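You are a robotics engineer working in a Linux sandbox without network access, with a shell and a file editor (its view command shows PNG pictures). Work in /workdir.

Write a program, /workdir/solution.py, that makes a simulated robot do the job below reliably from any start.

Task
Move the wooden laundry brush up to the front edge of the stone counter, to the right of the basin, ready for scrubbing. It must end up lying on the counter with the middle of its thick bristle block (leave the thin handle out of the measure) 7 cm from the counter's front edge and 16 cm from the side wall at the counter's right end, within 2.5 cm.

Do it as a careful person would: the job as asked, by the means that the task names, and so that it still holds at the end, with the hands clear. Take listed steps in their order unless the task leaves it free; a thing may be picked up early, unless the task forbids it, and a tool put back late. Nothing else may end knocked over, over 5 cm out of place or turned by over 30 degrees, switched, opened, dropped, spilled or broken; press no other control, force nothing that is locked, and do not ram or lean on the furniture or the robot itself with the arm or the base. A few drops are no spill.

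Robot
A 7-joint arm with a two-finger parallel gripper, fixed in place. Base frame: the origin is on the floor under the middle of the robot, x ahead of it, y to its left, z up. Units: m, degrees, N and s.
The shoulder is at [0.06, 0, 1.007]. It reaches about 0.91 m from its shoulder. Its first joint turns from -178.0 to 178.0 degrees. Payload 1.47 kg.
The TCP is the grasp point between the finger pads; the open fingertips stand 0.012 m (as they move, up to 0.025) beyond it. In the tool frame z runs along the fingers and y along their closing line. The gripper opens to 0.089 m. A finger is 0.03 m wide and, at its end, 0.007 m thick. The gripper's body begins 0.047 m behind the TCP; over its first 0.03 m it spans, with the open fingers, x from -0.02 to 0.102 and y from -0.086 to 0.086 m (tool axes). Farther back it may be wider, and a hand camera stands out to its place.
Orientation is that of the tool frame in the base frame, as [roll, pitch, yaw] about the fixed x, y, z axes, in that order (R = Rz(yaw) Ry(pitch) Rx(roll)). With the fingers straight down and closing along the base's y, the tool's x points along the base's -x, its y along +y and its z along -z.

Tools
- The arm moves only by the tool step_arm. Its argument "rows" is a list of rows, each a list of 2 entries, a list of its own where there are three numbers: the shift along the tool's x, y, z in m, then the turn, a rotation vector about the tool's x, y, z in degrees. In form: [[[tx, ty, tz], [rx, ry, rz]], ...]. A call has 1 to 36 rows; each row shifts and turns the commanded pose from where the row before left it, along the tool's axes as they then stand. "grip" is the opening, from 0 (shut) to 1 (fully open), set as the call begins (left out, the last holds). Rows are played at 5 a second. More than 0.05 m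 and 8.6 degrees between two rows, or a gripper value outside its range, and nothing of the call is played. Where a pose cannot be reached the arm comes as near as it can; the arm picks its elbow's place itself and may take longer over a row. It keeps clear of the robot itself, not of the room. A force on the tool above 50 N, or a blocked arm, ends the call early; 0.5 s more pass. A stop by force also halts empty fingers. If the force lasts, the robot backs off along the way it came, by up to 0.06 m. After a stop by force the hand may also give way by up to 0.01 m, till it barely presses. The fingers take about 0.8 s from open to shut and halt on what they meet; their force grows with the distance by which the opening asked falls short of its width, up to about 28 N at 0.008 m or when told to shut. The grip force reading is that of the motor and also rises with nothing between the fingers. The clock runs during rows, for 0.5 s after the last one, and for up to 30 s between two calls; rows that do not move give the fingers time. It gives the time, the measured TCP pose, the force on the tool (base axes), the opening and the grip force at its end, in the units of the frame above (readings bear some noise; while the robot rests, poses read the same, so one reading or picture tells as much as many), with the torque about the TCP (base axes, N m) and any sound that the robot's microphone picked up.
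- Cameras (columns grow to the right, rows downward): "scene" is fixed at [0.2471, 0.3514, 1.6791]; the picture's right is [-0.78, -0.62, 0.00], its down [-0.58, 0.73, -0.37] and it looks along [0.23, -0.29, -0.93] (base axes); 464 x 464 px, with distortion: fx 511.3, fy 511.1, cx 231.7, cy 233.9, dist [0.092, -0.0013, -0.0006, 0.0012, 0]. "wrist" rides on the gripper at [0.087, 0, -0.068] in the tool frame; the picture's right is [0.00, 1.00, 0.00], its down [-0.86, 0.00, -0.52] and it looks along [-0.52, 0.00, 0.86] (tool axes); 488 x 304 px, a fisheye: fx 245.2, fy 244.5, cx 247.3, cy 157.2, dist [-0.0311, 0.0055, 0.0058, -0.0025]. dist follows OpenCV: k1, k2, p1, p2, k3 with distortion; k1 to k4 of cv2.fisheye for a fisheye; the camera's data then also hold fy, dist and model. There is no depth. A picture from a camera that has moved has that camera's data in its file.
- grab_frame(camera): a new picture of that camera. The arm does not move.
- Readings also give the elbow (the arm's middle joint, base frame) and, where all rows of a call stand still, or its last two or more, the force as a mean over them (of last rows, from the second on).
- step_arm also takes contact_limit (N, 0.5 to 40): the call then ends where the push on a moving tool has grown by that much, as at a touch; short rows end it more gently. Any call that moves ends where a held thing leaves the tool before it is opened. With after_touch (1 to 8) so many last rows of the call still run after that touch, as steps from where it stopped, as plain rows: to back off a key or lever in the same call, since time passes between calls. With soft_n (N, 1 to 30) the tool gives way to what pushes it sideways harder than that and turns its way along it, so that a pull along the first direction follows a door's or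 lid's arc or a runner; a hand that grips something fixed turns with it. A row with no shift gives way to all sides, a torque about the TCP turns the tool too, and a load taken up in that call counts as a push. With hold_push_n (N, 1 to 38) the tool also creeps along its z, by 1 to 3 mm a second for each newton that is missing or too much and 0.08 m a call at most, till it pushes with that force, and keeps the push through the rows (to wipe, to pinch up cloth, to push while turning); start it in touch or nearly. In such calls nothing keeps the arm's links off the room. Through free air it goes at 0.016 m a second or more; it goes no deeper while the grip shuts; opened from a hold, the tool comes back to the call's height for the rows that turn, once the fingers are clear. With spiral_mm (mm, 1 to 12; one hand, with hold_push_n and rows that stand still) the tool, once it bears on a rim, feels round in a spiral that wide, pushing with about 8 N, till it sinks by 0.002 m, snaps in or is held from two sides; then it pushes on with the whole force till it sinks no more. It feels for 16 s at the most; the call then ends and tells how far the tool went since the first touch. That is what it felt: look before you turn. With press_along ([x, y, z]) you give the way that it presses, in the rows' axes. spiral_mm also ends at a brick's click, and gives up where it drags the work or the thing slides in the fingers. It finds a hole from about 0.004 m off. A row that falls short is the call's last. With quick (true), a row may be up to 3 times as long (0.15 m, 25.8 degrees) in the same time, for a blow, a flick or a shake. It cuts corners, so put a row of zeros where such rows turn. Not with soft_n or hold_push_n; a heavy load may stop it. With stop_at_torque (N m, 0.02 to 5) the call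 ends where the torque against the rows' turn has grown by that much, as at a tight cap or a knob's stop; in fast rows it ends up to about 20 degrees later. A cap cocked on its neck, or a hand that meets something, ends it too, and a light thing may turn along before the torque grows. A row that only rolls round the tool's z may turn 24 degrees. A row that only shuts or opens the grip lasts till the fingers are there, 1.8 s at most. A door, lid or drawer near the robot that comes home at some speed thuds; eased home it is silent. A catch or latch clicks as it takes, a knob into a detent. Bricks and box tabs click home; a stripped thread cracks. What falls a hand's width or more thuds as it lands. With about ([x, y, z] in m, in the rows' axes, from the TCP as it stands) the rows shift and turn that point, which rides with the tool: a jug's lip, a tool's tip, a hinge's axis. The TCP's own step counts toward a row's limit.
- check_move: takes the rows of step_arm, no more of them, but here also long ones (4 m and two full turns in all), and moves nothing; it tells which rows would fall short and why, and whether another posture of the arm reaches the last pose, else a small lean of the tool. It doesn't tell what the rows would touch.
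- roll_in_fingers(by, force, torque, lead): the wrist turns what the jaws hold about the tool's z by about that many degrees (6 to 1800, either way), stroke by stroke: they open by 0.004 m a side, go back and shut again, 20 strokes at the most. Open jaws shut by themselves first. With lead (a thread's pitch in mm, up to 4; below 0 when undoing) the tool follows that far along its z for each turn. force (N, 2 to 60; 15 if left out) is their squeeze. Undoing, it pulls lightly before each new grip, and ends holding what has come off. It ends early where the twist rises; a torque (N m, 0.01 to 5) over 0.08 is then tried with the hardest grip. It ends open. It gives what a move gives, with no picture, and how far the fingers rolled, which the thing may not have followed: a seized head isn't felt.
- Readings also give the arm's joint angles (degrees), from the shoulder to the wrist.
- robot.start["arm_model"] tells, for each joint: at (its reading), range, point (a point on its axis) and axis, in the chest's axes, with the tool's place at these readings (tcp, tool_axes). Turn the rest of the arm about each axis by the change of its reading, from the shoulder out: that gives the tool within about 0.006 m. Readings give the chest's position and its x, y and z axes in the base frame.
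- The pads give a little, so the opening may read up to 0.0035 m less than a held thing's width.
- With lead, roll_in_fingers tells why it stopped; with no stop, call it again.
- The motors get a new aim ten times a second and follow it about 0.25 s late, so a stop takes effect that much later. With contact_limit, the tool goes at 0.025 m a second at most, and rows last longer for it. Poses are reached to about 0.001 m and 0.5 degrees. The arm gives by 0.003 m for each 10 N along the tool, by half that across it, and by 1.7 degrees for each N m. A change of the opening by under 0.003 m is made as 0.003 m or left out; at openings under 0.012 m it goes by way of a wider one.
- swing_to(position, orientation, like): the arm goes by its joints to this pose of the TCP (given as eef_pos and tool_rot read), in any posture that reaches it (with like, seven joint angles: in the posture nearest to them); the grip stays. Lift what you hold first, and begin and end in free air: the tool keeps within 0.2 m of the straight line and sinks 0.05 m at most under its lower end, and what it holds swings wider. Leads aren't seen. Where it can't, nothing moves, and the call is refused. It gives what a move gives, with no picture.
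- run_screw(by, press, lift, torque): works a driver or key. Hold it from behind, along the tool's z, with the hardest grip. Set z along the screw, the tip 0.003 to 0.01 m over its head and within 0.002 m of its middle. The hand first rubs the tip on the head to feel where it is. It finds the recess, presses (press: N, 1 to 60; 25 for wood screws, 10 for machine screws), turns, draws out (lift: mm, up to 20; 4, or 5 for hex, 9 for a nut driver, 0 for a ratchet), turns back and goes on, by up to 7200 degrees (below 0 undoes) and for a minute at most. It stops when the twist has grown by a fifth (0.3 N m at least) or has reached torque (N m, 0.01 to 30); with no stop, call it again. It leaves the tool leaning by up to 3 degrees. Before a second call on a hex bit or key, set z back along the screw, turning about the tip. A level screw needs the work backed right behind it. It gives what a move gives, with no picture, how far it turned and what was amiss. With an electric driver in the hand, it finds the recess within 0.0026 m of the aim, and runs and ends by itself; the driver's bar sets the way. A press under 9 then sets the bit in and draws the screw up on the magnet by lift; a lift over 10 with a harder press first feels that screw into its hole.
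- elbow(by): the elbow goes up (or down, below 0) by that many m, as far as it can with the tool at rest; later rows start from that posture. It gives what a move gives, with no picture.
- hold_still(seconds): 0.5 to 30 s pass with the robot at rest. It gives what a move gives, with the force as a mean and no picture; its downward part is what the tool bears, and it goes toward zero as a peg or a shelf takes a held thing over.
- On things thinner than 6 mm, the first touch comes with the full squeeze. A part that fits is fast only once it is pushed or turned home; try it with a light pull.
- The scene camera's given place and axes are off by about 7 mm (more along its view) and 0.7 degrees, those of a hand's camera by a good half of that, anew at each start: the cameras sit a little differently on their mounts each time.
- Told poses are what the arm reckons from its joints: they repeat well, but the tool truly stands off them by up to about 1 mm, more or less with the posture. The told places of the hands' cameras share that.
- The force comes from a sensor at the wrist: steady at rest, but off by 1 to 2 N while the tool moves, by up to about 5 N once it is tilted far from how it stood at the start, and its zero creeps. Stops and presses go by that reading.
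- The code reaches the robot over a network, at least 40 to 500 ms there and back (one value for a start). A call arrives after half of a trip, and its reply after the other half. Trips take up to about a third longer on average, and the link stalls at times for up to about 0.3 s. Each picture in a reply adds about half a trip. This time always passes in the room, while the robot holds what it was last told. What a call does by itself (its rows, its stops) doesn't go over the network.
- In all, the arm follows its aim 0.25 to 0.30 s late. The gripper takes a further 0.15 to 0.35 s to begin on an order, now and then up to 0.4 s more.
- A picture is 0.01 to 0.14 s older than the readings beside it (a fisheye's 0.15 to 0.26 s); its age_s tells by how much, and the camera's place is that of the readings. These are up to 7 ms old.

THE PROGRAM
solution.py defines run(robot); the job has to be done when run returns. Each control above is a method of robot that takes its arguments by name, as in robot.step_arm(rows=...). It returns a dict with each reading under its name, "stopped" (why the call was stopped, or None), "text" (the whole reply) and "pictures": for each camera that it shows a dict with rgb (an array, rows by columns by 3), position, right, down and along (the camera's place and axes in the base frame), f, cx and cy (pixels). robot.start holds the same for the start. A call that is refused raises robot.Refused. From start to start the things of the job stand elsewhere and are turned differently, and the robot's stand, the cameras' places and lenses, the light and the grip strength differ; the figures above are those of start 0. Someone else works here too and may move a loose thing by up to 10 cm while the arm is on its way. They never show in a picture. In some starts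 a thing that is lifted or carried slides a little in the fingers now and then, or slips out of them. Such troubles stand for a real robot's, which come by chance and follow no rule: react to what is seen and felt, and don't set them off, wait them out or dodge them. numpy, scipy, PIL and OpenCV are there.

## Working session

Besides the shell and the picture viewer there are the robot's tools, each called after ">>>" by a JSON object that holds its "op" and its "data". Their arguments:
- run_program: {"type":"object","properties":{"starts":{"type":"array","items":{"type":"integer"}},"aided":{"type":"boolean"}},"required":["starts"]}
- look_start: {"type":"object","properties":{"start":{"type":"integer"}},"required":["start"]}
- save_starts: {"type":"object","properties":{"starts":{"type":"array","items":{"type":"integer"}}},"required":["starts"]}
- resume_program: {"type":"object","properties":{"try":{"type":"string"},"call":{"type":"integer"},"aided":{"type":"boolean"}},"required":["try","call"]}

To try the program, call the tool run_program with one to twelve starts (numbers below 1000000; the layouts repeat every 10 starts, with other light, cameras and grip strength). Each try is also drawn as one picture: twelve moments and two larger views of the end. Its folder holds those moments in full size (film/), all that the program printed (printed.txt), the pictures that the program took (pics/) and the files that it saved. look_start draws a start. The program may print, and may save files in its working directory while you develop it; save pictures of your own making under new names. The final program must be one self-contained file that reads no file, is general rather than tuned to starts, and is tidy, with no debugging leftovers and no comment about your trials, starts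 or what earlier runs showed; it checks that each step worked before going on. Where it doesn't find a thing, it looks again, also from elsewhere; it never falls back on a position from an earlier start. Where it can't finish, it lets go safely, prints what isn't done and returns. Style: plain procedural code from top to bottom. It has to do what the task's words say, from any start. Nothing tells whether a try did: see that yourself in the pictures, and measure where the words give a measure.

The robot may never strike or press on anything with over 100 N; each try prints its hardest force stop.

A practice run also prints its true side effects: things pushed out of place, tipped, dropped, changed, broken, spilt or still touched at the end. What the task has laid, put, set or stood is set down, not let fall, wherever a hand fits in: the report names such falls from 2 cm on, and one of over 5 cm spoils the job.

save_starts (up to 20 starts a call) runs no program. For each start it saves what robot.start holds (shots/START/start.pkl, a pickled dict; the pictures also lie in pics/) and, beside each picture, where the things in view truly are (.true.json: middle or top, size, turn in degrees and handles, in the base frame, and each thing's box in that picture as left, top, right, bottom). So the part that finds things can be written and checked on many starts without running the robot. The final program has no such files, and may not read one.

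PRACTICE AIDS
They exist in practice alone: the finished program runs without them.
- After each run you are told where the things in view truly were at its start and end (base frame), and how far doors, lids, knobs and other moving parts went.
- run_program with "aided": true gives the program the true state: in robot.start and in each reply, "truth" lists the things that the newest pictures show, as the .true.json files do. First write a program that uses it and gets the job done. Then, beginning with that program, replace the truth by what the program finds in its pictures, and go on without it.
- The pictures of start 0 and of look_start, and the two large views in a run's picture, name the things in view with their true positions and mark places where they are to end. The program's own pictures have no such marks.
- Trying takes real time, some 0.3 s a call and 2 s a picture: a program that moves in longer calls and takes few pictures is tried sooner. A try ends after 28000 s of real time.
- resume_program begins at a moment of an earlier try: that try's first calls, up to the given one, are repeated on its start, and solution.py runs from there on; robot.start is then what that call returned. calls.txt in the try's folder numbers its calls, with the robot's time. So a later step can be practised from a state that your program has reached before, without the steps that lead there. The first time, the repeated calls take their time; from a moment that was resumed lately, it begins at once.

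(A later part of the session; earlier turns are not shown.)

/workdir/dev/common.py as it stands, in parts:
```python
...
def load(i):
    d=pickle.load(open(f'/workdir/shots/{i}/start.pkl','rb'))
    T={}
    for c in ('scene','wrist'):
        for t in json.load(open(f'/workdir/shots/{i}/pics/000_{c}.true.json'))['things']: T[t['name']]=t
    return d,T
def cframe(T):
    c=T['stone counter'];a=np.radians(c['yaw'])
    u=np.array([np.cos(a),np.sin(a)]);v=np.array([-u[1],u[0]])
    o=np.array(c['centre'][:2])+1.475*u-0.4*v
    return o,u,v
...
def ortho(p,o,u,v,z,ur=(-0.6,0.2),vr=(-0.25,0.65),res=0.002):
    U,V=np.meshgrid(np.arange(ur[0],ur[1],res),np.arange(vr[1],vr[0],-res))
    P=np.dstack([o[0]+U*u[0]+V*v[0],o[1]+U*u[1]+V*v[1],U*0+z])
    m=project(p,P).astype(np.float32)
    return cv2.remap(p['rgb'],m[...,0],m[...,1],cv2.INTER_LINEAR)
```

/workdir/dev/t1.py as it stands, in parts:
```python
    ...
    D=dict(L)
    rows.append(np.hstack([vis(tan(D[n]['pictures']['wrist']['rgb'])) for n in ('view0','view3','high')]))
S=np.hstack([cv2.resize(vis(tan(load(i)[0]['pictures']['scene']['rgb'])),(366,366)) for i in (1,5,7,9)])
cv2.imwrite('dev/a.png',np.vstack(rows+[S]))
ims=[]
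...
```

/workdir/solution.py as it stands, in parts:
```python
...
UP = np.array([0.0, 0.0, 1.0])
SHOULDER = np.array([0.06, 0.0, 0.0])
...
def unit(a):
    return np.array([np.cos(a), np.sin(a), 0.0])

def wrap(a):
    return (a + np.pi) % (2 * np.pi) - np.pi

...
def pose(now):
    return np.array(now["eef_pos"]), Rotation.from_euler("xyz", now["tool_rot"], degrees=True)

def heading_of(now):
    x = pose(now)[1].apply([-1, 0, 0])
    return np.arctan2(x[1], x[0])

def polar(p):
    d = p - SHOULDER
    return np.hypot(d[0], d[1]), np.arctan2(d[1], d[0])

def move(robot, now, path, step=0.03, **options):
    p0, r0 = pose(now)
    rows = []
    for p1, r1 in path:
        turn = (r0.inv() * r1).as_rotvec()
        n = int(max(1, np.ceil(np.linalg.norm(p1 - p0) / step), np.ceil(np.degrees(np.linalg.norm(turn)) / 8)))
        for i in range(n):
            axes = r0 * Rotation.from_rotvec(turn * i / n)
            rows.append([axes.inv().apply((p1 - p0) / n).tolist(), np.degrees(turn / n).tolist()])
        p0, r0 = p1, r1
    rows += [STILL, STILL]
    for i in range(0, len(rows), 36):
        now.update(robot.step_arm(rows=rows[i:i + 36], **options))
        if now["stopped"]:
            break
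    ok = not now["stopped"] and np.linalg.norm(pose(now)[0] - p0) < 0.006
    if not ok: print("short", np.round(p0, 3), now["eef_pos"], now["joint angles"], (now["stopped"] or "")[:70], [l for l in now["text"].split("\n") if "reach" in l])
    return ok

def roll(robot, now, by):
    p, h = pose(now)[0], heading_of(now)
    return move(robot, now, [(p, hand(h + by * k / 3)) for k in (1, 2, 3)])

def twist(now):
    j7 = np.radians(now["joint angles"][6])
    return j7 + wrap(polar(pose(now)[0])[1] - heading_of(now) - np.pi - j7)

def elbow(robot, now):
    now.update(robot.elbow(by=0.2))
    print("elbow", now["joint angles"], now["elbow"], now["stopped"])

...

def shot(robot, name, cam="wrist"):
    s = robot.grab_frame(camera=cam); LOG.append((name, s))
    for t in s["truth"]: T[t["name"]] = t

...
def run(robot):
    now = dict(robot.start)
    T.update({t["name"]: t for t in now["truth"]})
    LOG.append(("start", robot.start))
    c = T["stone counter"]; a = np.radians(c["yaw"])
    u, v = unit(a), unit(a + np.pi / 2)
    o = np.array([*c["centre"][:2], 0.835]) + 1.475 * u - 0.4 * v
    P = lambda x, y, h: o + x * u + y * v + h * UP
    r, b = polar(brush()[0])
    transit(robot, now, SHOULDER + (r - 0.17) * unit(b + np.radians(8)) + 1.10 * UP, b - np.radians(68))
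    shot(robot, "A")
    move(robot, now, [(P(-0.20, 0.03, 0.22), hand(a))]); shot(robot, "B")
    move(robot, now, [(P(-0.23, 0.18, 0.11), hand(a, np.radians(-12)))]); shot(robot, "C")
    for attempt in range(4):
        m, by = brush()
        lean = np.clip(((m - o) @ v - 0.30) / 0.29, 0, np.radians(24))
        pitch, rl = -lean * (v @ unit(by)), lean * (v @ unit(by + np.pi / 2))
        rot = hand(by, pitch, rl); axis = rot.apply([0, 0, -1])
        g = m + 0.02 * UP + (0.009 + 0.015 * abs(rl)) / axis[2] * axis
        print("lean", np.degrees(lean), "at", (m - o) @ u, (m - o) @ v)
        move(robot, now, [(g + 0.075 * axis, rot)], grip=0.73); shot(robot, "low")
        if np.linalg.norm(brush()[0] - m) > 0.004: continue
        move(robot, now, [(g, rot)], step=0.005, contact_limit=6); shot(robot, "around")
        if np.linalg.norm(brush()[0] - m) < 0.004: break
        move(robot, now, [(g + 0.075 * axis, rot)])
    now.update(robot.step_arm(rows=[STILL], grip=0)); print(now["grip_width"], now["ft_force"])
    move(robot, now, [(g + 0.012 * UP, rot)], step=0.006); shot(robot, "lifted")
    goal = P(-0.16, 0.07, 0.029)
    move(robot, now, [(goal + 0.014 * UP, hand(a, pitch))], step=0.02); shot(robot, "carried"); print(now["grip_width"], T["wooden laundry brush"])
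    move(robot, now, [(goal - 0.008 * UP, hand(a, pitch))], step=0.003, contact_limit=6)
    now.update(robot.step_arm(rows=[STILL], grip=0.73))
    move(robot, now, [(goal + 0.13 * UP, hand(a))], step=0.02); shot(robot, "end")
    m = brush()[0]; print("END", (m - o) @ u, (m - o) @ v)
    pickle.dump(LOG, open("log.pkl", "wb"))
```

>>> {"op": "run_program", "data": {"starts": [10,12,18,27,38,49], "aided": true}}

```text
start 10: the program ran to its end; ended at 38 s after 24 calls; force stops 0; side effects: none; picture: runs/008_start10/film.png
truly, at the start (base frame, m): wooden laundry brush middle [0.57, 0.275, 0.852], turned -35.0 degrees; stone counter middle [-0.237, 1.283, 0.837], turned -45.0 degrees; tissue middle [0.526, 0.04, 1.344], its own corners [[0.573, 0.083, 1.294], [0.478, -0.003, 1.294], [0.483, -0.002, 1.393], [0.567, 0.083, 1.394]], 7% lying open
truly, at the end (base frame, m): wooden laundry brush middle [0.475, 0.105, 0.852], turned -45.0 degrees; stone counter middle [-0.237, 1.283, 0.837], turned -45.0 degrees; tissue middle [0.526, 0.04, 1.344], its own corners [[0.573, 0.083, 1.294], [0.478, -0.003, 1.294], [0.483, -0.002, 1.393], [0.567, 0.083, 1.394]], 7% lying open; dry shampoo can middle [0.757, 0.386, 0.96], turned 65.0 degrees; pink face wash bottle middle [0.583, 0.485, 0.888], turned -95.0 degrees; big detergent jug middle [0.151, 0.447, 0.952], turned -52.0 degrees; tooth glass middle [0.666, 0.477, 0.883], turned -45.0 degrees
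truly, parts that move: sliding bathroom door slides from 0 (shut) to 658 (open) mm: 658 at the start, 658 to 658 on the way, 658 at the end
short [ 0.313 -0.072  1.07 ] [0.3125, -0.0726, 1.1203] [-53.2, -44.9, 21.2, 125.3, 14.9, 97.4, 144.0]  ["out of reach, approached as far as the arm can: row 1 (row 1: the arm would meet the robot's body; short by 0.007 m and 0.0 degrees)"]
elbow [-50.2, -44.3, 19.6, 125.4, 13.7, 96.8, 101.8] [-0.035, 0.1411, 1.251] None
short [0.374 0.248 1.1  ] [0.3136, -0.0681, 1.1206] [-49.7, -44.4, 19.8, 125.4, 13.9, 96.9, 101.5]  ["out of reach, approached as far as the arm can: row 1 (row 1: the arm would meet the robot's body; short by 0.017 m and 4.0 degrees)"]
elbow [-46.5, -43.5, 18.2, 125.5, 12.4, 96.5, -120.5] [-0.0419, 0.1319, 1.2539] None
short [0.403 0.12  1.055] [0.3249, -0.0438, 1.1125] [-55.4, -47.0, 26.2, 125.9, 19.0, 97.7, -129.2]  ["out of reach, approached as far as the arm can: row 2 (row 2: the arm would meet the robot's body; short by 0.026 m and 6.0 degrees)"]
short [0.488 0.247 0.945] [0.3249, -0.0438, 1.1123] [-55.4, -47.0, 26.2, 125.9, 19.0, 97.7, -129.1]  ["out of reach, approached as far as the arm can: row 1 (row 1: the arm would meet the robot's body; short by 0.029 m and 3.0 degrees)"]
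lean 0.0 at -0.21228215495967281 0.2542249252504982
0.0338 [0.2, -0.2, 0.1]
0.0338 {'name': 'wooden laundry brush', 'centre': [0.474, 0.105, 0.865], 'size': [0.16, 0.034, 0.034], 'yaw': -44.0, 'tilt': 0, 'foot_top_z': [0.848, 0.883]}
short [0.46  0.12  0.856] [0.4608, 0.1197, 0.8652] [-71.2, -18.5, 86.3, 135.5, 25.1, 48.5, -137.3] stopped in row 7: the force on the tool changed by as much as was aske []
END -0.15956818355742533 0.07048823996706874

start 12: the program ran to its end; ended at 43 s after 24 calls; force stops 0; side effects: none; picture: runs/008_start12/film.png
truly, at the start (base frame, m): wooden laundry brush middle [0.678, 0.155, 0.852], turned -35.0 degrees; stone counter middle [-0.167, 1.213, 0.837], turned -45.0 degrees; tissue middle [0.596, -0.03, 1.344], its own corners [[0.644, 0.013, 1.294], [0.549, -0.074, 1.294], [0.554, -0.073, 1.393], [0.638, 0.013, 1.394]], 7% lying open
truly, at the end (base frame, m): wooden laundry brush middle [0.545, 0.036, 0.852], turned -45.0 degrees; stone counter middle [-0.167, 1.213, 0.837], turned -45.0 degrees; tissue middle [0.596, -0.03, 1.344], its own corners [[0.644, 0.013, 1.294], [0.549, -0.074, 1.294], [0.554, -0.073, 1.393], [0.638, 0.013, 1.394]], 7% lying open; pink face wash bottle middle [0.655, 0.413, 0.888], turned -95.0 degrees; dry shampoo can middle [0.829, 0.314, 0.96], turned 65.0 degrees; big detergent jug middle [0.222, 0.377, 0.952], turned -52.0 degrees; tooth glass middle [0.737, 0.405, 0.883], turned -45.0 degrees
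truly, parts that move: pink face wash bottle lid turns from 0 (shut) to 150 (open) degrees: 118 at the start, 118 to 118 on the way, 118 at the end; dry shampoo nozzle slides from 0 (shut) to 4 (open) mm: -0 at the start, -0 to -0 on the way, -0 at the end
elbow [-29.5, -41.1, -2.9, 134.9, -2.0, 86.1, 122.3] [-0.0737, 0.073, 1.262] None
elbow [5.5, -4.5, 17.1, 99.6, 1.4, 84.8, -105.3] [0.0851, 0.018, 1.3031] None
lean 0.0 at -0.1500567582152563 0.2457396438762597
0.0336 [-0.3, -0.4, 0.9]
0.0336 {'name': 'wooden laundry brush', 'centre': [0.544, 0.036, 0.865], 'size': [0.16, 0.034, 0.034], 'yaw': -45.0, 'tilt': 0, 'foot_top_z': [0.848, 0.882]}
short [0.53  0.05  0.856] [0.53, 0.05, 0.8644] [-8.5, 8.3, 14.8, 125.3, -2.8, 46.3, -126.8] stopped in row 8: the force on the tool changed by as much as was aske []
END -0.1602752903386116 0.07119534674825533

start 18: the program ran to its end; ended at 44 s after 24 calls; force stops 0; side effects: none; picture: runs/008_start18/film.png
truly, at the start (base frame, m): wooden laundry brush middle [0.341, 0.566, 0.852], turned 10.0 degrees; stone counter middle [-1.025, 0.64, 0.837], turned 0.0 degrees; tissue middle [0.393, 0.3, 1.344], its own corners [[0.397, 0.364, 1.294], [0.391, 0.236, 1.294], [0.394, 0.24, 1.393], [0.392, 0.36, 1.394]], 7% lying open; silicone face scrubber middle [0.438, 0.365, 1.309], turned -90.0 degrees; spare key middle [0.438, 0.475, 1.291], turned -90.0 degrees; sliding bathroom door middle [0.646, 0.43, 1.034], slid to 0.658 (shut 0.0, open 0.658)
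truly, at the end (base frame, m): wooden laundry brush middle [0.31, 0.311, 0.852], turned 0.0 degrees; stone counter middle [-1.025, 0.64, 0.837], turned 0.0 degrees; silicone face scrubber middle [0.438, 0.365, 1.309], turned -90.0 degrees; tissue middle [0.393, 0.3, 1.344], its own corners [[0.397, 0.364, 1.294], [0.391, 0.236, 1.294], [0.394, 0.24, 1.393], [0.392, 0.36, 1.394]], 7% lying open; spare key middle [0.438, 0.475, 1.291], turned -90.0 degrees; pink face wash bottle lid middle [0.148, 0.672, 0.955], turned to 118.0 degrees (shut 0.0, open 150.0); pink face wash bottle middle [0.128, 0.655, 0.888], turned -50.0 degrees; dry shampoo can middle [0.321, 0.708, 0.96], turned 110.0 degrees; toothbrush middle [0.213, 0.702, 0.929], turned -2.0 degrees; comb middle [0.305, 0.668, 1.199], turned 105.0 degrees; big detergent jug middle [-0.159, 0.323, 0.952], turned -7.0 degrees; tooth glass middle [0.192, 0.708, 0.883], turned 0.0 degrees
truly, parts that move: sliding bathroom door slides from 0 (shut) to 658 (open) mm: 658 at the start, 658 to 658 on the way, 658 at the end; pink face wash bottle lid turns from 0 (shut) to 150 (open) degrees: 118 at the start, 118 to 118 on the way, 118 at the end; dry shampoo nozzle slides from 0 (shut) to 4 (open) mm: -0 at the start, -0 to -0 on the way, -0 at the end; basin tap lever turns from 0 (shut) to 28 (open) degrees: -0 at the start, -0 to -0 on the way, -0 at the end
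elbow [47.9, -42.9, -14.8, 134.6, -10.0, 87.5, -108.0] [-0.0391, -0.129, 1.256] None
elbow [68.9, -5.3, 3.8, 100.9, 0.6, 84.3, -104.5] [0.0659, 0.0249, 1.3041] None
lean 4.416395881484913 at -0.12968096281325653 0.3223533882689944
0.034 [-0.3, -0.4, 0.7]
0.0336 {'name': 'wooden laundry brush', 'centre': [0.31, 0.31, 0.865], 'size': [0.16, 0.034, 0.034], 'yaw': 0.0, 'tilt': 1, 'foot_top_z': [0.847, 0.883]}
short [0.29  0.31  0.856] [0.2899, 0.3102, 0.8654] [51.7, -7.5, 1.9, 143.5, -0.2, 43.3, -126.2] stopped in row 7: the force on the tool changed by as much as was aske []
END -0.1610000000000002 0.071

start 27: the program ran to its end; ended at 44 s after 26 calls; force stops 0; side effects: none; picture: runs/008_start27/film.png
truly, at the start (base frame, m): wooden laundry brush middle [0.548, 0.221, 0.852], turned -35.0 degrees; stone counter middle [-0.237, 1.213, 0.837], turned -45.0 degrees; tissue middle [0.526, -0.03, 1.344], its own corners [[0.573, 0.013, 1.294], [0.478, -0.074, 1.294], [0.483, -0.073, 1.393], [0.567, 0.013, 1.394]], 7% lying open; sliding bathroom door middle [0.797, -0.117, 1.034], slid to 0.658 (shut 0.0, open 0.658)
truly, at the end (base frame, m): wooden laundry brush middle [0.475, 0.035, 0.852], turned -45.0 degrees; stone counter middle [-0.237, 1.213, 0.837], turned -45.0 degrees; tissue middle [0.526, -0.03, 1.344], its own corners [[0.573, 0.013, 1.294], [0.478, -0.074, 1.294], [0.483, -0.073, 1.393], [0.567, 0.013, 1.394]], 7% lying open; pink face wash bottle lid middle [0.668, 0.354, 0.955], turned to 118.0 degrees (shut 0.0, open 150.0); pink face wash bottle middle [0.641, 0.356, 0.888], turned -95.0 degrees; toothbrush middle [0.735, 0.329, 0.929], turned -47.0 degrees; dry shampoo can middle [0.815, 0.257, 0.96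], turned 65.0 degrees; tooth glass middle [0.724, 0.348, 0.883], turned -45.0 degrees; big detergent jug middle [0.151, 0.377, 0.952], turned -52.0 degrees
truly, parts that move: sliding bathroom door slides from 0 (shut) to 658 (open) mm: 658 at the start, 658 to 658 on the way, 658 at the end; pink face wash bottle lid turns from 0 (shut) to 150 (open) degrees: 118 at the start, 118 to 118 on the way, 118 at the end; basin tap lever turns from 0 (shut) to 28 (open) degrees: -0 at the start, -0 to -0 on the way, -0 at the end
elbow [-76.1, -59.4, 36.4, 132.1, 31.2, 100.1, 80.7] [0.0351, 0.2321, 1.192] None
elbow [-70.3, -71.4, 45.8, 111.7, 51.6, 120.0, -158.5] [0.0059, 0.2628, 1.1349] None
lean 0.0 at -0.2391522126447614 0.24998228456337887
lean 1.571211023622591 at -0.18880776798267013 0.3079526136256949
0.0341 [0.3, 0.1, 0.0]
0.0341 {'name': 'wooden laundry brush', 'centre': [0.475, 0.035, 0.866], 'size': [0.16, 0.034, 0.034], 'yaw': -44.0, 'tilt': 1, 'foot_top_z': [0.849, 0.883]}
short [0.46  0.05  0.856] [0.4599, 0.0492, 0.8644] [-81.6, -46.6, 82.1, 136.0, 52.9, 64.4, -167.1] stopped in row 8: the force on the tool changed by as much as was aske []
END -0.1595681835574252 0.07048823996706863

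start 38: the program ran to its end; ended at 40 s after 24 calls; force stops 0; side effects: none; picture: runs/008_start38/film.png
truly, at the start (base frame, m): wooden laundry brush middle [0.341, 0.566, 0.852], turned 10.0 degrees; stone counter middle [-1.025, 0.64, 0.837], turned 0.0 degrees; tissue middle [0.393, 0.3, 1.344], its own corners [[0.397, 0.364, 1.294], [0.391, 0.236, 1.294], [0.394, 0.24, 1.393], [0.392, 0.36, 1.394]], 7% lying open; silicone face scrubber middle [0.438, 0.365, 1.309], turned -90.0 degrees; spare key middle [0.438, 0.475, 1.291], turned -90.0 degrees; hanging tissue pack middle [0.398, 0.3, 1.568], turned -90.0 degrees
truly, at the end (base frame, m): wooden laundry brush middle [0.314, 0.31, 0.852], turned 0.0 degrees; stone counter middle [-1.025, 0.64, 0.837], turned 0.0 degrees; silicone face scrubber middle [0.438, 0.365, 1.309], turned -90.0 degrees; tissue middle [0.393, 0.3, 1.344], its own corners [[0.397, 0.364, 1.294], [0.391, 0.236, 1.294], [0.394, 0.24, 1.393], [0.392, 0.36, 1.394]], 7% lying open; spare key middle [0.438, 0.475, 1.291], turned -90.0 degrees; sliding bathroom door middle [0.646, 0.43, 1.034], slid to 0.658 (shut 0.0, open 0.658); pink face wash bottle lid middle [0.148, 0.672, 0.955], turned to 118.0 degrees (shut 0.0, open 150.0); pink face wash bottle middle [0.128, 0.655, 0.888], turned -50.0 degrees; dry shampoo can middle [0.321, 0.708, 0.96], turned 110.0 degrees; toothbrush middle [0.213, 0.702, 0.929], turned -2.0 degrees; comb middle [0.305, 0.668, 1.199], turned 105.0 degrees; big detergent jug middle [-0.159, 0.323, 0.952], turned -7.0 degrees; tooth glass middle [0.192, 0.708, 0.883], turned 0.0 degrees
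truly, parts that move: pink face wash bottle lid turns from 0 (shut) to 150 (open) degrees: 118 at the start, 118 to 118 on the way, 118 at the end; dry shampoo nozzle slides from 0 (shut) to 4 (open) mm: -0 at the start, -0 to -0 on the way, -0 at the end; sliding bathroom door slides from 0 (shut) to 658 (open) mm: 658 at the start, 658 to 658 on the way, 658 at the end
elbow [35.5, -42.7, -14.6, 134.6, -9.9, 87.4, -108.4] [-0.0629, -0.1051, 1.2571] None
elbow [62.7, -5.4, 9.9, 100.9, 0.7, 84.4, -105.0] [0.063, 0.025, 1.3039] None
lean 4.416395881484913 at -0.12968096281325653 0.3223533882689944
0.0335 [-0.7, -0.1, 0.3]
0.0341 {'name': 'wooden laundry brush', 'centre': [0.313, 0.31, 0.853], 'size': [0.16, 0.034, 0.034], 'yaw': 0.0, 'tilt': 1, 'foot_top_z': [0.836, 0.87]}
short [0.29  0.31  0.856] [0.2909, 0.3103, 0.8773] [44.2, -8.6, 9.4, 142.2, 0.9, 46.0, -127.3] stopped in row 3: the force on the tool changed by as much as was aske []
END -0.1570000000000002 0.06999999999999999

start 49: the program ran to its end; ended at 46 s after 24 calls; force stops 0; side effects: none; picture: runs/008_start49/film.png
truly, at the start (base frame, m): wooden laundry brush middle [0.539, -0.241, 0.852], turned -80.0 degrees; stone counter middle [0.64, 1.025, 0.837], turned -90.0 degrees; detergent jug cap middle [0.327, 0.188, 1.076], turned -97.0 degrees; big detergent jug middle [0.323, 0.159, 0.952], turned -97.0 degrees; basin tap lever middle [0.685, 0.069, 0.941], turned to -0.0 degrees (shut 0.0, open 28.0); pink face wash bottle lid middle [0.672, -0.191, 0.955], turned to 118.0 degrees (shut 0.0, open 150.0); pink face wash bottle middle [0.655, -0.171, 0.888], turned -140.0 degrees; dosing cap middle [0.697, -0.033, 0.864], turned -90.0 degrees; spray can cap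 middle [0.372, 0.358, 0.968], turned 70.0 degrees; striped scarf middle [0.513, 0.03, 0.742], its own corners [[0.548, 0.098, 0.731], [0.523, 0.098, 0.748], [0.523, 0.103, 0.701], [0.521, 0.103, 0.696]], 7% lying open; small wash bowl middle [0.505, 0.028, 0.747], turned -90.0 degrees; tooth glass middle [0.712, -0.152, 0.883], turned -90.0 degrees; toothbrush middle [0.702, -0.256, 0.929], turned -92.0 degrees; spray can middle [0.372, 0.358, 0.895], turned 70.0 degrees; tooth glass middle [0.708, -0.235, 0.883], turned -90.0 degrees
truly, at the end (base frame, m): wooden laundry brush middle [0.31, -0.311, 0.852], turned -90.0 degrees; stone counter middle [0.64, 1.025, 0.837], turned -90.0 degrees; tissue middle [0.3, -0.393, 1.344], its own corners [[0.364, -0.397, 1.294], [0.236, -0.391, 1.294], [0.24, -0.394, 1.393], [0.36, -0.392, 1.394]], 7% lying open; pink face wash bottle lid middle [0.672, -0.191, 0.955], turned to 118.0 degrees (shut 0.0, open 150.0); sliding bathroom door middle [0.43, -0.647, 1.034], slid to 0.658 (shut 0.0, open 0.658); pink face wash bottle middle [0.655, -0.171, 0.888], turned -140.0 degrees; toothbrush middle [0.702, -0.256, 0.929], turned -92.0 degrees; dry shampoo can middle [0.708, -0.364, 0.96], turned 20.0 degrees; tooth glass middle [0.708, -0.235, 0.883], turned -90.0 degrees; big detergent jug middle [0.323, 0.159, 0.952], turned -97.0 degrees; tooth glass middle [0.712, -0.152, 0.883], turned -90.0 degrees
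truly, parts that move: basin tap lever turns from 0 (shut) to 28 (open) degrees: -0 at the start, -0 to -0 on the way, -0 at the end; pink face wash bottle lid turns from 0 (shut) to 150 (open) degrees: 118 at the start, 118 to 118 on the way, 118 at the end; dry shampoo nozzle slides from 0 (shut) to 4 (open) mm: -0 at the start, -0 to -0 on the way, -0 at the end; sliding bathroom door slides from 0 (shut) to 658 (open) mm: 658 at the start, 658 to 658 on the way, 658 at the end
elbow [-33.4, -23.7, 23.4, 108.4, 9.2, 93.6, 110.6] [0.0099, 0.0579, 1.2952] None
elbow [2.8, -24.6, -15.2, 118.0, -6.2, 85.9, -97.8] [-0.0149, -0.0169, 1.2951] None
lean 0.0 at -0.22968096281325653 0.2953533882689944
0.0337 [0.1, 0.0, 0.2]
0.0337 {'name': 'wooden laundry brush', 'centre': [0.31, -0.31, 0.865], 'size': [0.16, 0.034, 0.034], 'yaw': -90.0, 'tilt': 0, 'foot_top_z': [0.848, 0.882]}
short [ 0.31  -0.29   0.856] [0.3102, -0.2901, 0.8642] [-12.6, -9.2, -36.5, 143.5, -8.1, 44.2, -132.6] stopped in row 7: the force on the tool changed by as much as was aske []
END -0.1600000000000002 0.0699999999999999
```

```bash
cd /workdir; cat > dev/t2.py <<'E'
import sys;sys.path.insert(0,'dev')
from common import *
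ims=[]
for i in range(60):
    d,T=load(i);p=d['pictures']['scene']
    im=ortho(p,np.zeros(2),np.array([1.,0]),np.array([0,1.]),0.74,(-0.35,0.35),(-0.35,0.35),0.0025)[:280,:280,::-1].copy()
    cov=(im[60:220,40:140].sum(2)>0).mean()
    for x in (-0.2,-0.1,0,0.1,0.2):
        for y in (-0.2,-0.1,0,0.1,0.2): cv2.circle(im,(int(140+x*400),int(140-y*400)),1,(0,0,255))
    cv2.putText(im,f"{i} {p['position'][0]:.2f} {p['position'][1]:.2f}",(5,15),0,0.5,(0,255,255),1)
    ims.append((cov,im))
ims=[x[1] for x in sorted(ims,key=lambda x:-x[0])[:10]]
f=sorted(glob.glob('runs/008_start10/film/*.png'));g=sorted(glob.glob('runs/008_start27/film/*.png'))
ims+=[cv2.resize(cv2.imread(x)[:,:,:],(280,280)) for x in (f[2],f[9],g[1],g[4],g[9])]
cv2.imwrite('dev/a.png',np.vstack([np.hstack(ims[i:i+5]) for i in (0,5,10)]))
E
python3 dev/t2.py
```

```text
(no output)
```

View /workdir/dev/a.png

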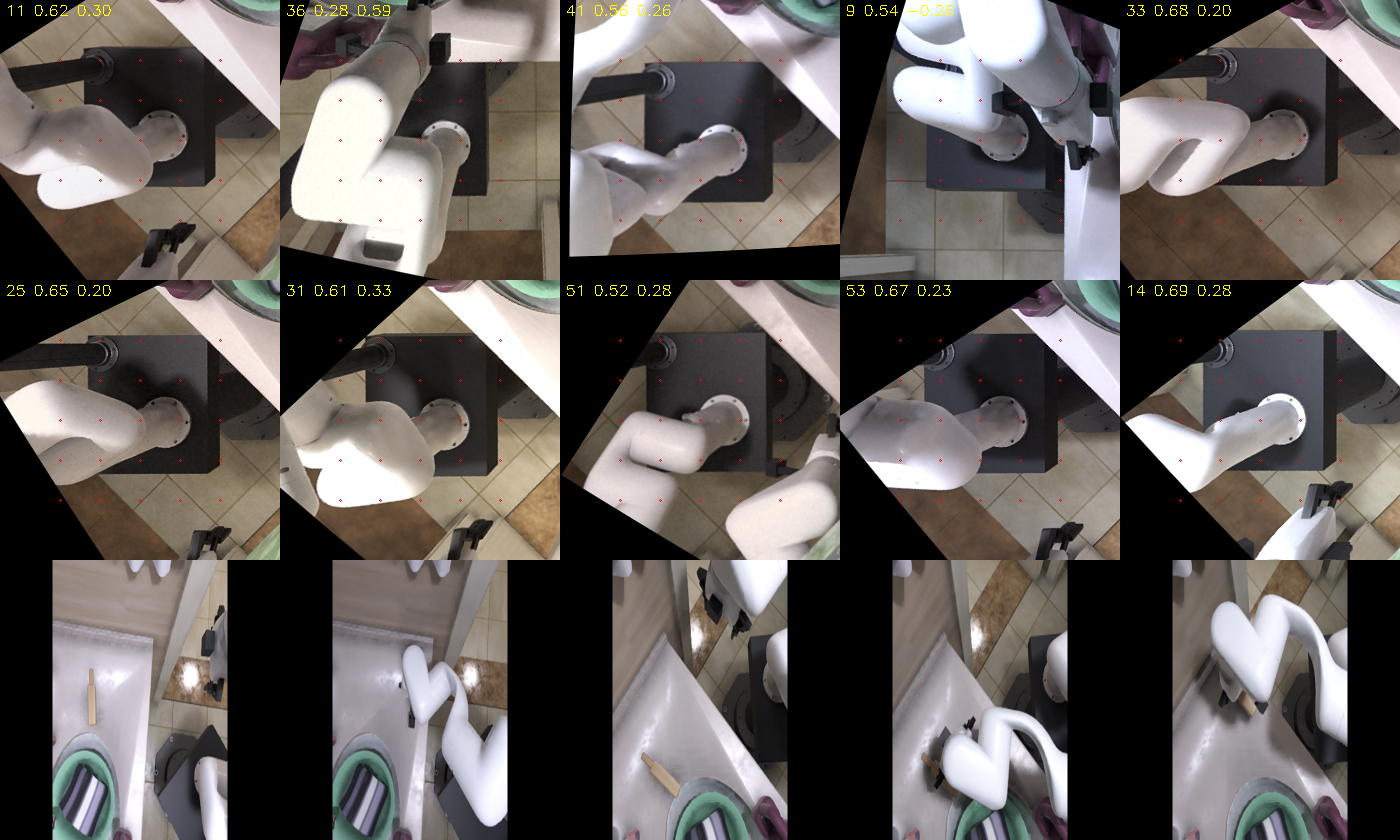

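```bash
cd /workdir; cat > dev/kin.py <<'E'
import sys;sys.path.insert(0,'/workdir/dev')
from common import *
from scipy.spatial.transform import Rotation as Ro
from scipy.optimize import least_squares
def fk(M,q):
    R=np.eye(3);t=np.array([0,0,1.007]);pts=[];ax=[]
    for i in range(7):
        p=np.array(M['point'][i]);a=np.array(M['axis'][i]);a=a/np.linalg.norm(a)
        pts.append(R@p+t);ax.append(R@a)
        r=Ro.from_rotvec(a*np.radians(q[i]-M['at'][i])).as_matrix()
        t=t+R@(p-r@p);R=R@r
    return R@M['tcp']+t,R@np.array(M['tool_axes']).T,pts,ax
def ik(M,p,R,like):
    f=lambda q:np.r_[(fk(M,q)[0]-p)*1000,Ro.from_matrix(fk(M,q)[1]@R.T).as_rotvec()*300,(q-like)*0.01]
    return least_squares(f,np.array(like,float)).x
def hand(h): return (Ro.from_euler('z',h)*Ro.from_euler('y',np.pi)).as_matrix()
def boxd(P,lo,hi): return np.linalg.norm(np.maximum(np.maximum(lo-P,P-hi),0),axis=-1).min()
if __name__=='__main__':
  out=[]
  for i in range(60):
    d,T=load(i);M=d['arm_model'];o,u,v=cframe(T);C=lambda P:np.c_[(P[:,:2]-o)@u,(P[:,:2]-o)@v,P[:,2]]
    S=np.array([.06,0,0]);b=np.array(T['wooden laundry brush']['centre'])-S
    r1=min(np.hypot(*b[:2])-0.17,0.45);b1=np.arctan2(b[1],b[0])+np.radians(8)
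    view=S+[r1*np.cos(b1),r1*np.sin(b1),1.11]
    q=np.array(d['joint angles']);p,R,_,_=fk(M,q);r0=np.hypot(*(p-S)[:2]);b0=np.arctan2(p[1],p[0]-.06)
    Q=[q]
    if b0<b1-np.radians(35) and r0>0.29: Q.append(ik(M,S+[.28*np.cos(b0),.28*np.sin(b0),min(p[2],1.09)],R,q))
    elif b0>b1: Q.append(ik(M,np.array([p[0],p[1],1.145]),R,q))
    q=Q[-1];j7=np.clip(q[6],-120,120)
    Q.append(ik(M,view,hand(b1-np.radians(j7)-np.pi),[q[0],-5,np.degrees(b1)-q[0],100,0,85,j7]))
    h=b1-np.radians(76)
    Q.append(ik(M,view,hand(h),[np.degrees(b1),-5,0,100,0,85,-104]))
    res=[]
    for a,bb in zip(Q[:-1],Q[1:]):
      for s in np.linspace(0,1,25):
        p,R,pts,ax=fk(M,a+(bb-a)*s)
        H=np.array([p+R@x for x in [(0,.05,.012),(0,-.05,.012),(0,.086,-.06),(0,-.086,-.06),(.102,.02,-.05),(.102,-.02,-.05),(.102,0,-.085)]])
        W=np.array([p+R@(0,0,-z) for z in (.1,.15,.2,.247)]+[pts[5],pts[5]+.06*ax[5],pts[5]-.06*ax[5]])
        A=np.array([pts[3]+(pts[5]-pts[3])*k for k in np.linspace(0,1,6)]+[pts[2]])
        dd=lambda lo,hi:min(boxd(C(H),lo,hi),boxd(C(W),lo,hi)-.045,boxd(C(A),lo,hi)-.05)
        res.append([dd([-.015,-.11,0],[.3,1,3]),dd([-.103,-.05,1.395],[0,.175,2]),dd([-.71,.035,0],[-.51,.13,1.096]),dd([-1.5,.36,1.17],[0,1,2]),np.hypot(pts[3][0]+.095,pts[3][1]-.18),np.hypot(pts[2][0]+.095,pts[2][1]-.18)])
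    res=np.array(res)*100
    out.append(np.r_[i,res.min(0),res[0]]);
    if i in(9,10,27,19): print(i,np.round(Q[-2]),np.round(Q[-1]),np.round(C(view[None]),2))
  out=np.array(out)
  for k,n in enumerate(['wall','pack','jug','shelf','pole3','pole2']):
    j=np.argsort(out[:,k+1])[:7];print(n,[(int(out[x,0]),round(float(out[x,k+1]),1),round(float(out[x,k+7]),1)) for x in j])
E
python3 dev/kin.py
```

```text
9 [-81. -34.  44. 113.  23.  92.  97.] [ -19.  -21.    0.  114.   -0.   87. -104.] [[-0.33  0.17  1.11]]
10 [-34. -26.  54. 106.  21.  90. 101.] [  36.  -13.   -0.  107.   -0.   86. -104.] [[-0.3   0.11  1.11]]
19 [ 101.   33. -137.  113.   22.   92. -142.] [ -19.  -21.    0.  114.   -0.   87. -104.] [[-0.33  0.17  1.11]]
27 [-107.   26.  149.  114.  -13.   88.  127.] [  32.  -21.    0.  114.   -0.   87. -104.] [[-0.33  0.11  1.11]]
wall [(31, -1.8, 5.9), (27, -1.1, 8.4), (11, -0.3, 6.9), (30, 1.4, 1.4), (18, 2.6, 2.6), (51, 2.6, 2.6), (38, 2.9, 2.9)]
pack [(51, -2.5, -0.4), (59, -0.9, -0.9), (11, 0.0, 2.9), (38, 0.2, 6.9), (24, 0.4, 0.4), (10, 0.5, 7.8), (18, 1.7, 3.6)]
jug [(29, 0.0, 5.1), (19, 0.0, 2.1), (44, 0.0, 0.0), (17, 0.2, 0.2), (27, 0.2, 0.6), (20, 0.4, 0.4), (43, 0.8, 0.8)]
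shelf [(58, 2.4, 3.0), (39, 2.4, 10.8), (29, 2.4, 13.0), (19, 2.9, 16.7), (48, 3.2, 3.5), (57, 5.3, 6.4), (31, 6.4, 38.5)]
pole3 [(10, 7.8, 7.8), (25, 9.0, 13.4), (12, 10.2, 23.6), (33, 10.5, 20.5), (59, 13.1, 17.9), (11, 13.5, 13.5), (9, 14.6, 24.2)]
pole2 [(10, 3.8, 3.8), (25, 5.0, 8.8), (33, 7.1, 15.6), (12, 7.1, 18.7), (9, 9.9, 21.7), (49, 10.5, 15.4), (59, 10.7, 14.1)]
```

```bash
cd /workdir; python3 - <<'E'
s=open('solution.py').read()
a=s.index('def elbow(robot, now)');b=s.index('def shot(')
s=s[:a]+'''def raise_elbow(robot, now):
    now.update(robot.elbow(by=0.2))
    bearing = polar(pose(now)[0])[1]
    aside = (np.array(now["elbow"]) - SHOULDER) @ unit(bearing + np.pi / 2)
    print("elbow", np.round(now["joint angles"]), round(aside, 3), round(polar(pose(now)[0])[0], 3))
    return aside

def transit(robot, now, view, heading):
    p, rot = pose(now)
    r0, b0 = polar(p)
    r1, b1 = polar(view)
    if b0 > b1:
        move(robot, now, [(np.array([p[0], p[1], 1.145]), rot)])
    elif b0 < b1 - np.radians(35) and r0 > 0.31:
        move(robot, now, [(p - (r0 - 0.31) * unit(b0), rot)])
    t = twist(now)
    if abs(t) > np.radians(135):
        roll(robot, now, t - np.sign(t) * np.radians(130))
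    while raise_elbow(robot, now) > 0.05 and polar(pose(now)[0])[0] < 0.335:
        p, rot = pose(now)
        if not move(robot, now, [(p + 0.02 * unit(b0), rot)]):
            break
    p, h = pose(now)[0], heading_of(now)
    r0, b0 = polar(p)
    z = p[2] if b0 > b1 else min(p[2], 1.08)
    move(robot, now, [(SHOULDER + (r0 + (r1 - r0) * s ** 3) * unit(b0 + (b1 - b0) * s) + z * UP, hand(h + (b1 - b0) * s)) for s in np.linspace(0, 1, 7)])
    roll(robot, now, twist(now) - wrap(b1 - heading - np.pi))
    move(robot, now, [(view, hand(heading))])
    raise_elbow(robot, now)

'''+s[b:]
s=s.replace('(r - 0.17) * unit','min(r - 0.17, 0.46) * unit')
s=s.replace('''; print(now["grip_width"], now["ft_force"])''','').replace('''; print(now["grip_width"], T["wooden laundry brush"])''','')
s=s.replace('''if not ok: print''','''if not ok and "contact_limit" not in options: print''')
open('solution.py','w').write(s)
E
```

```text
(no output)
```

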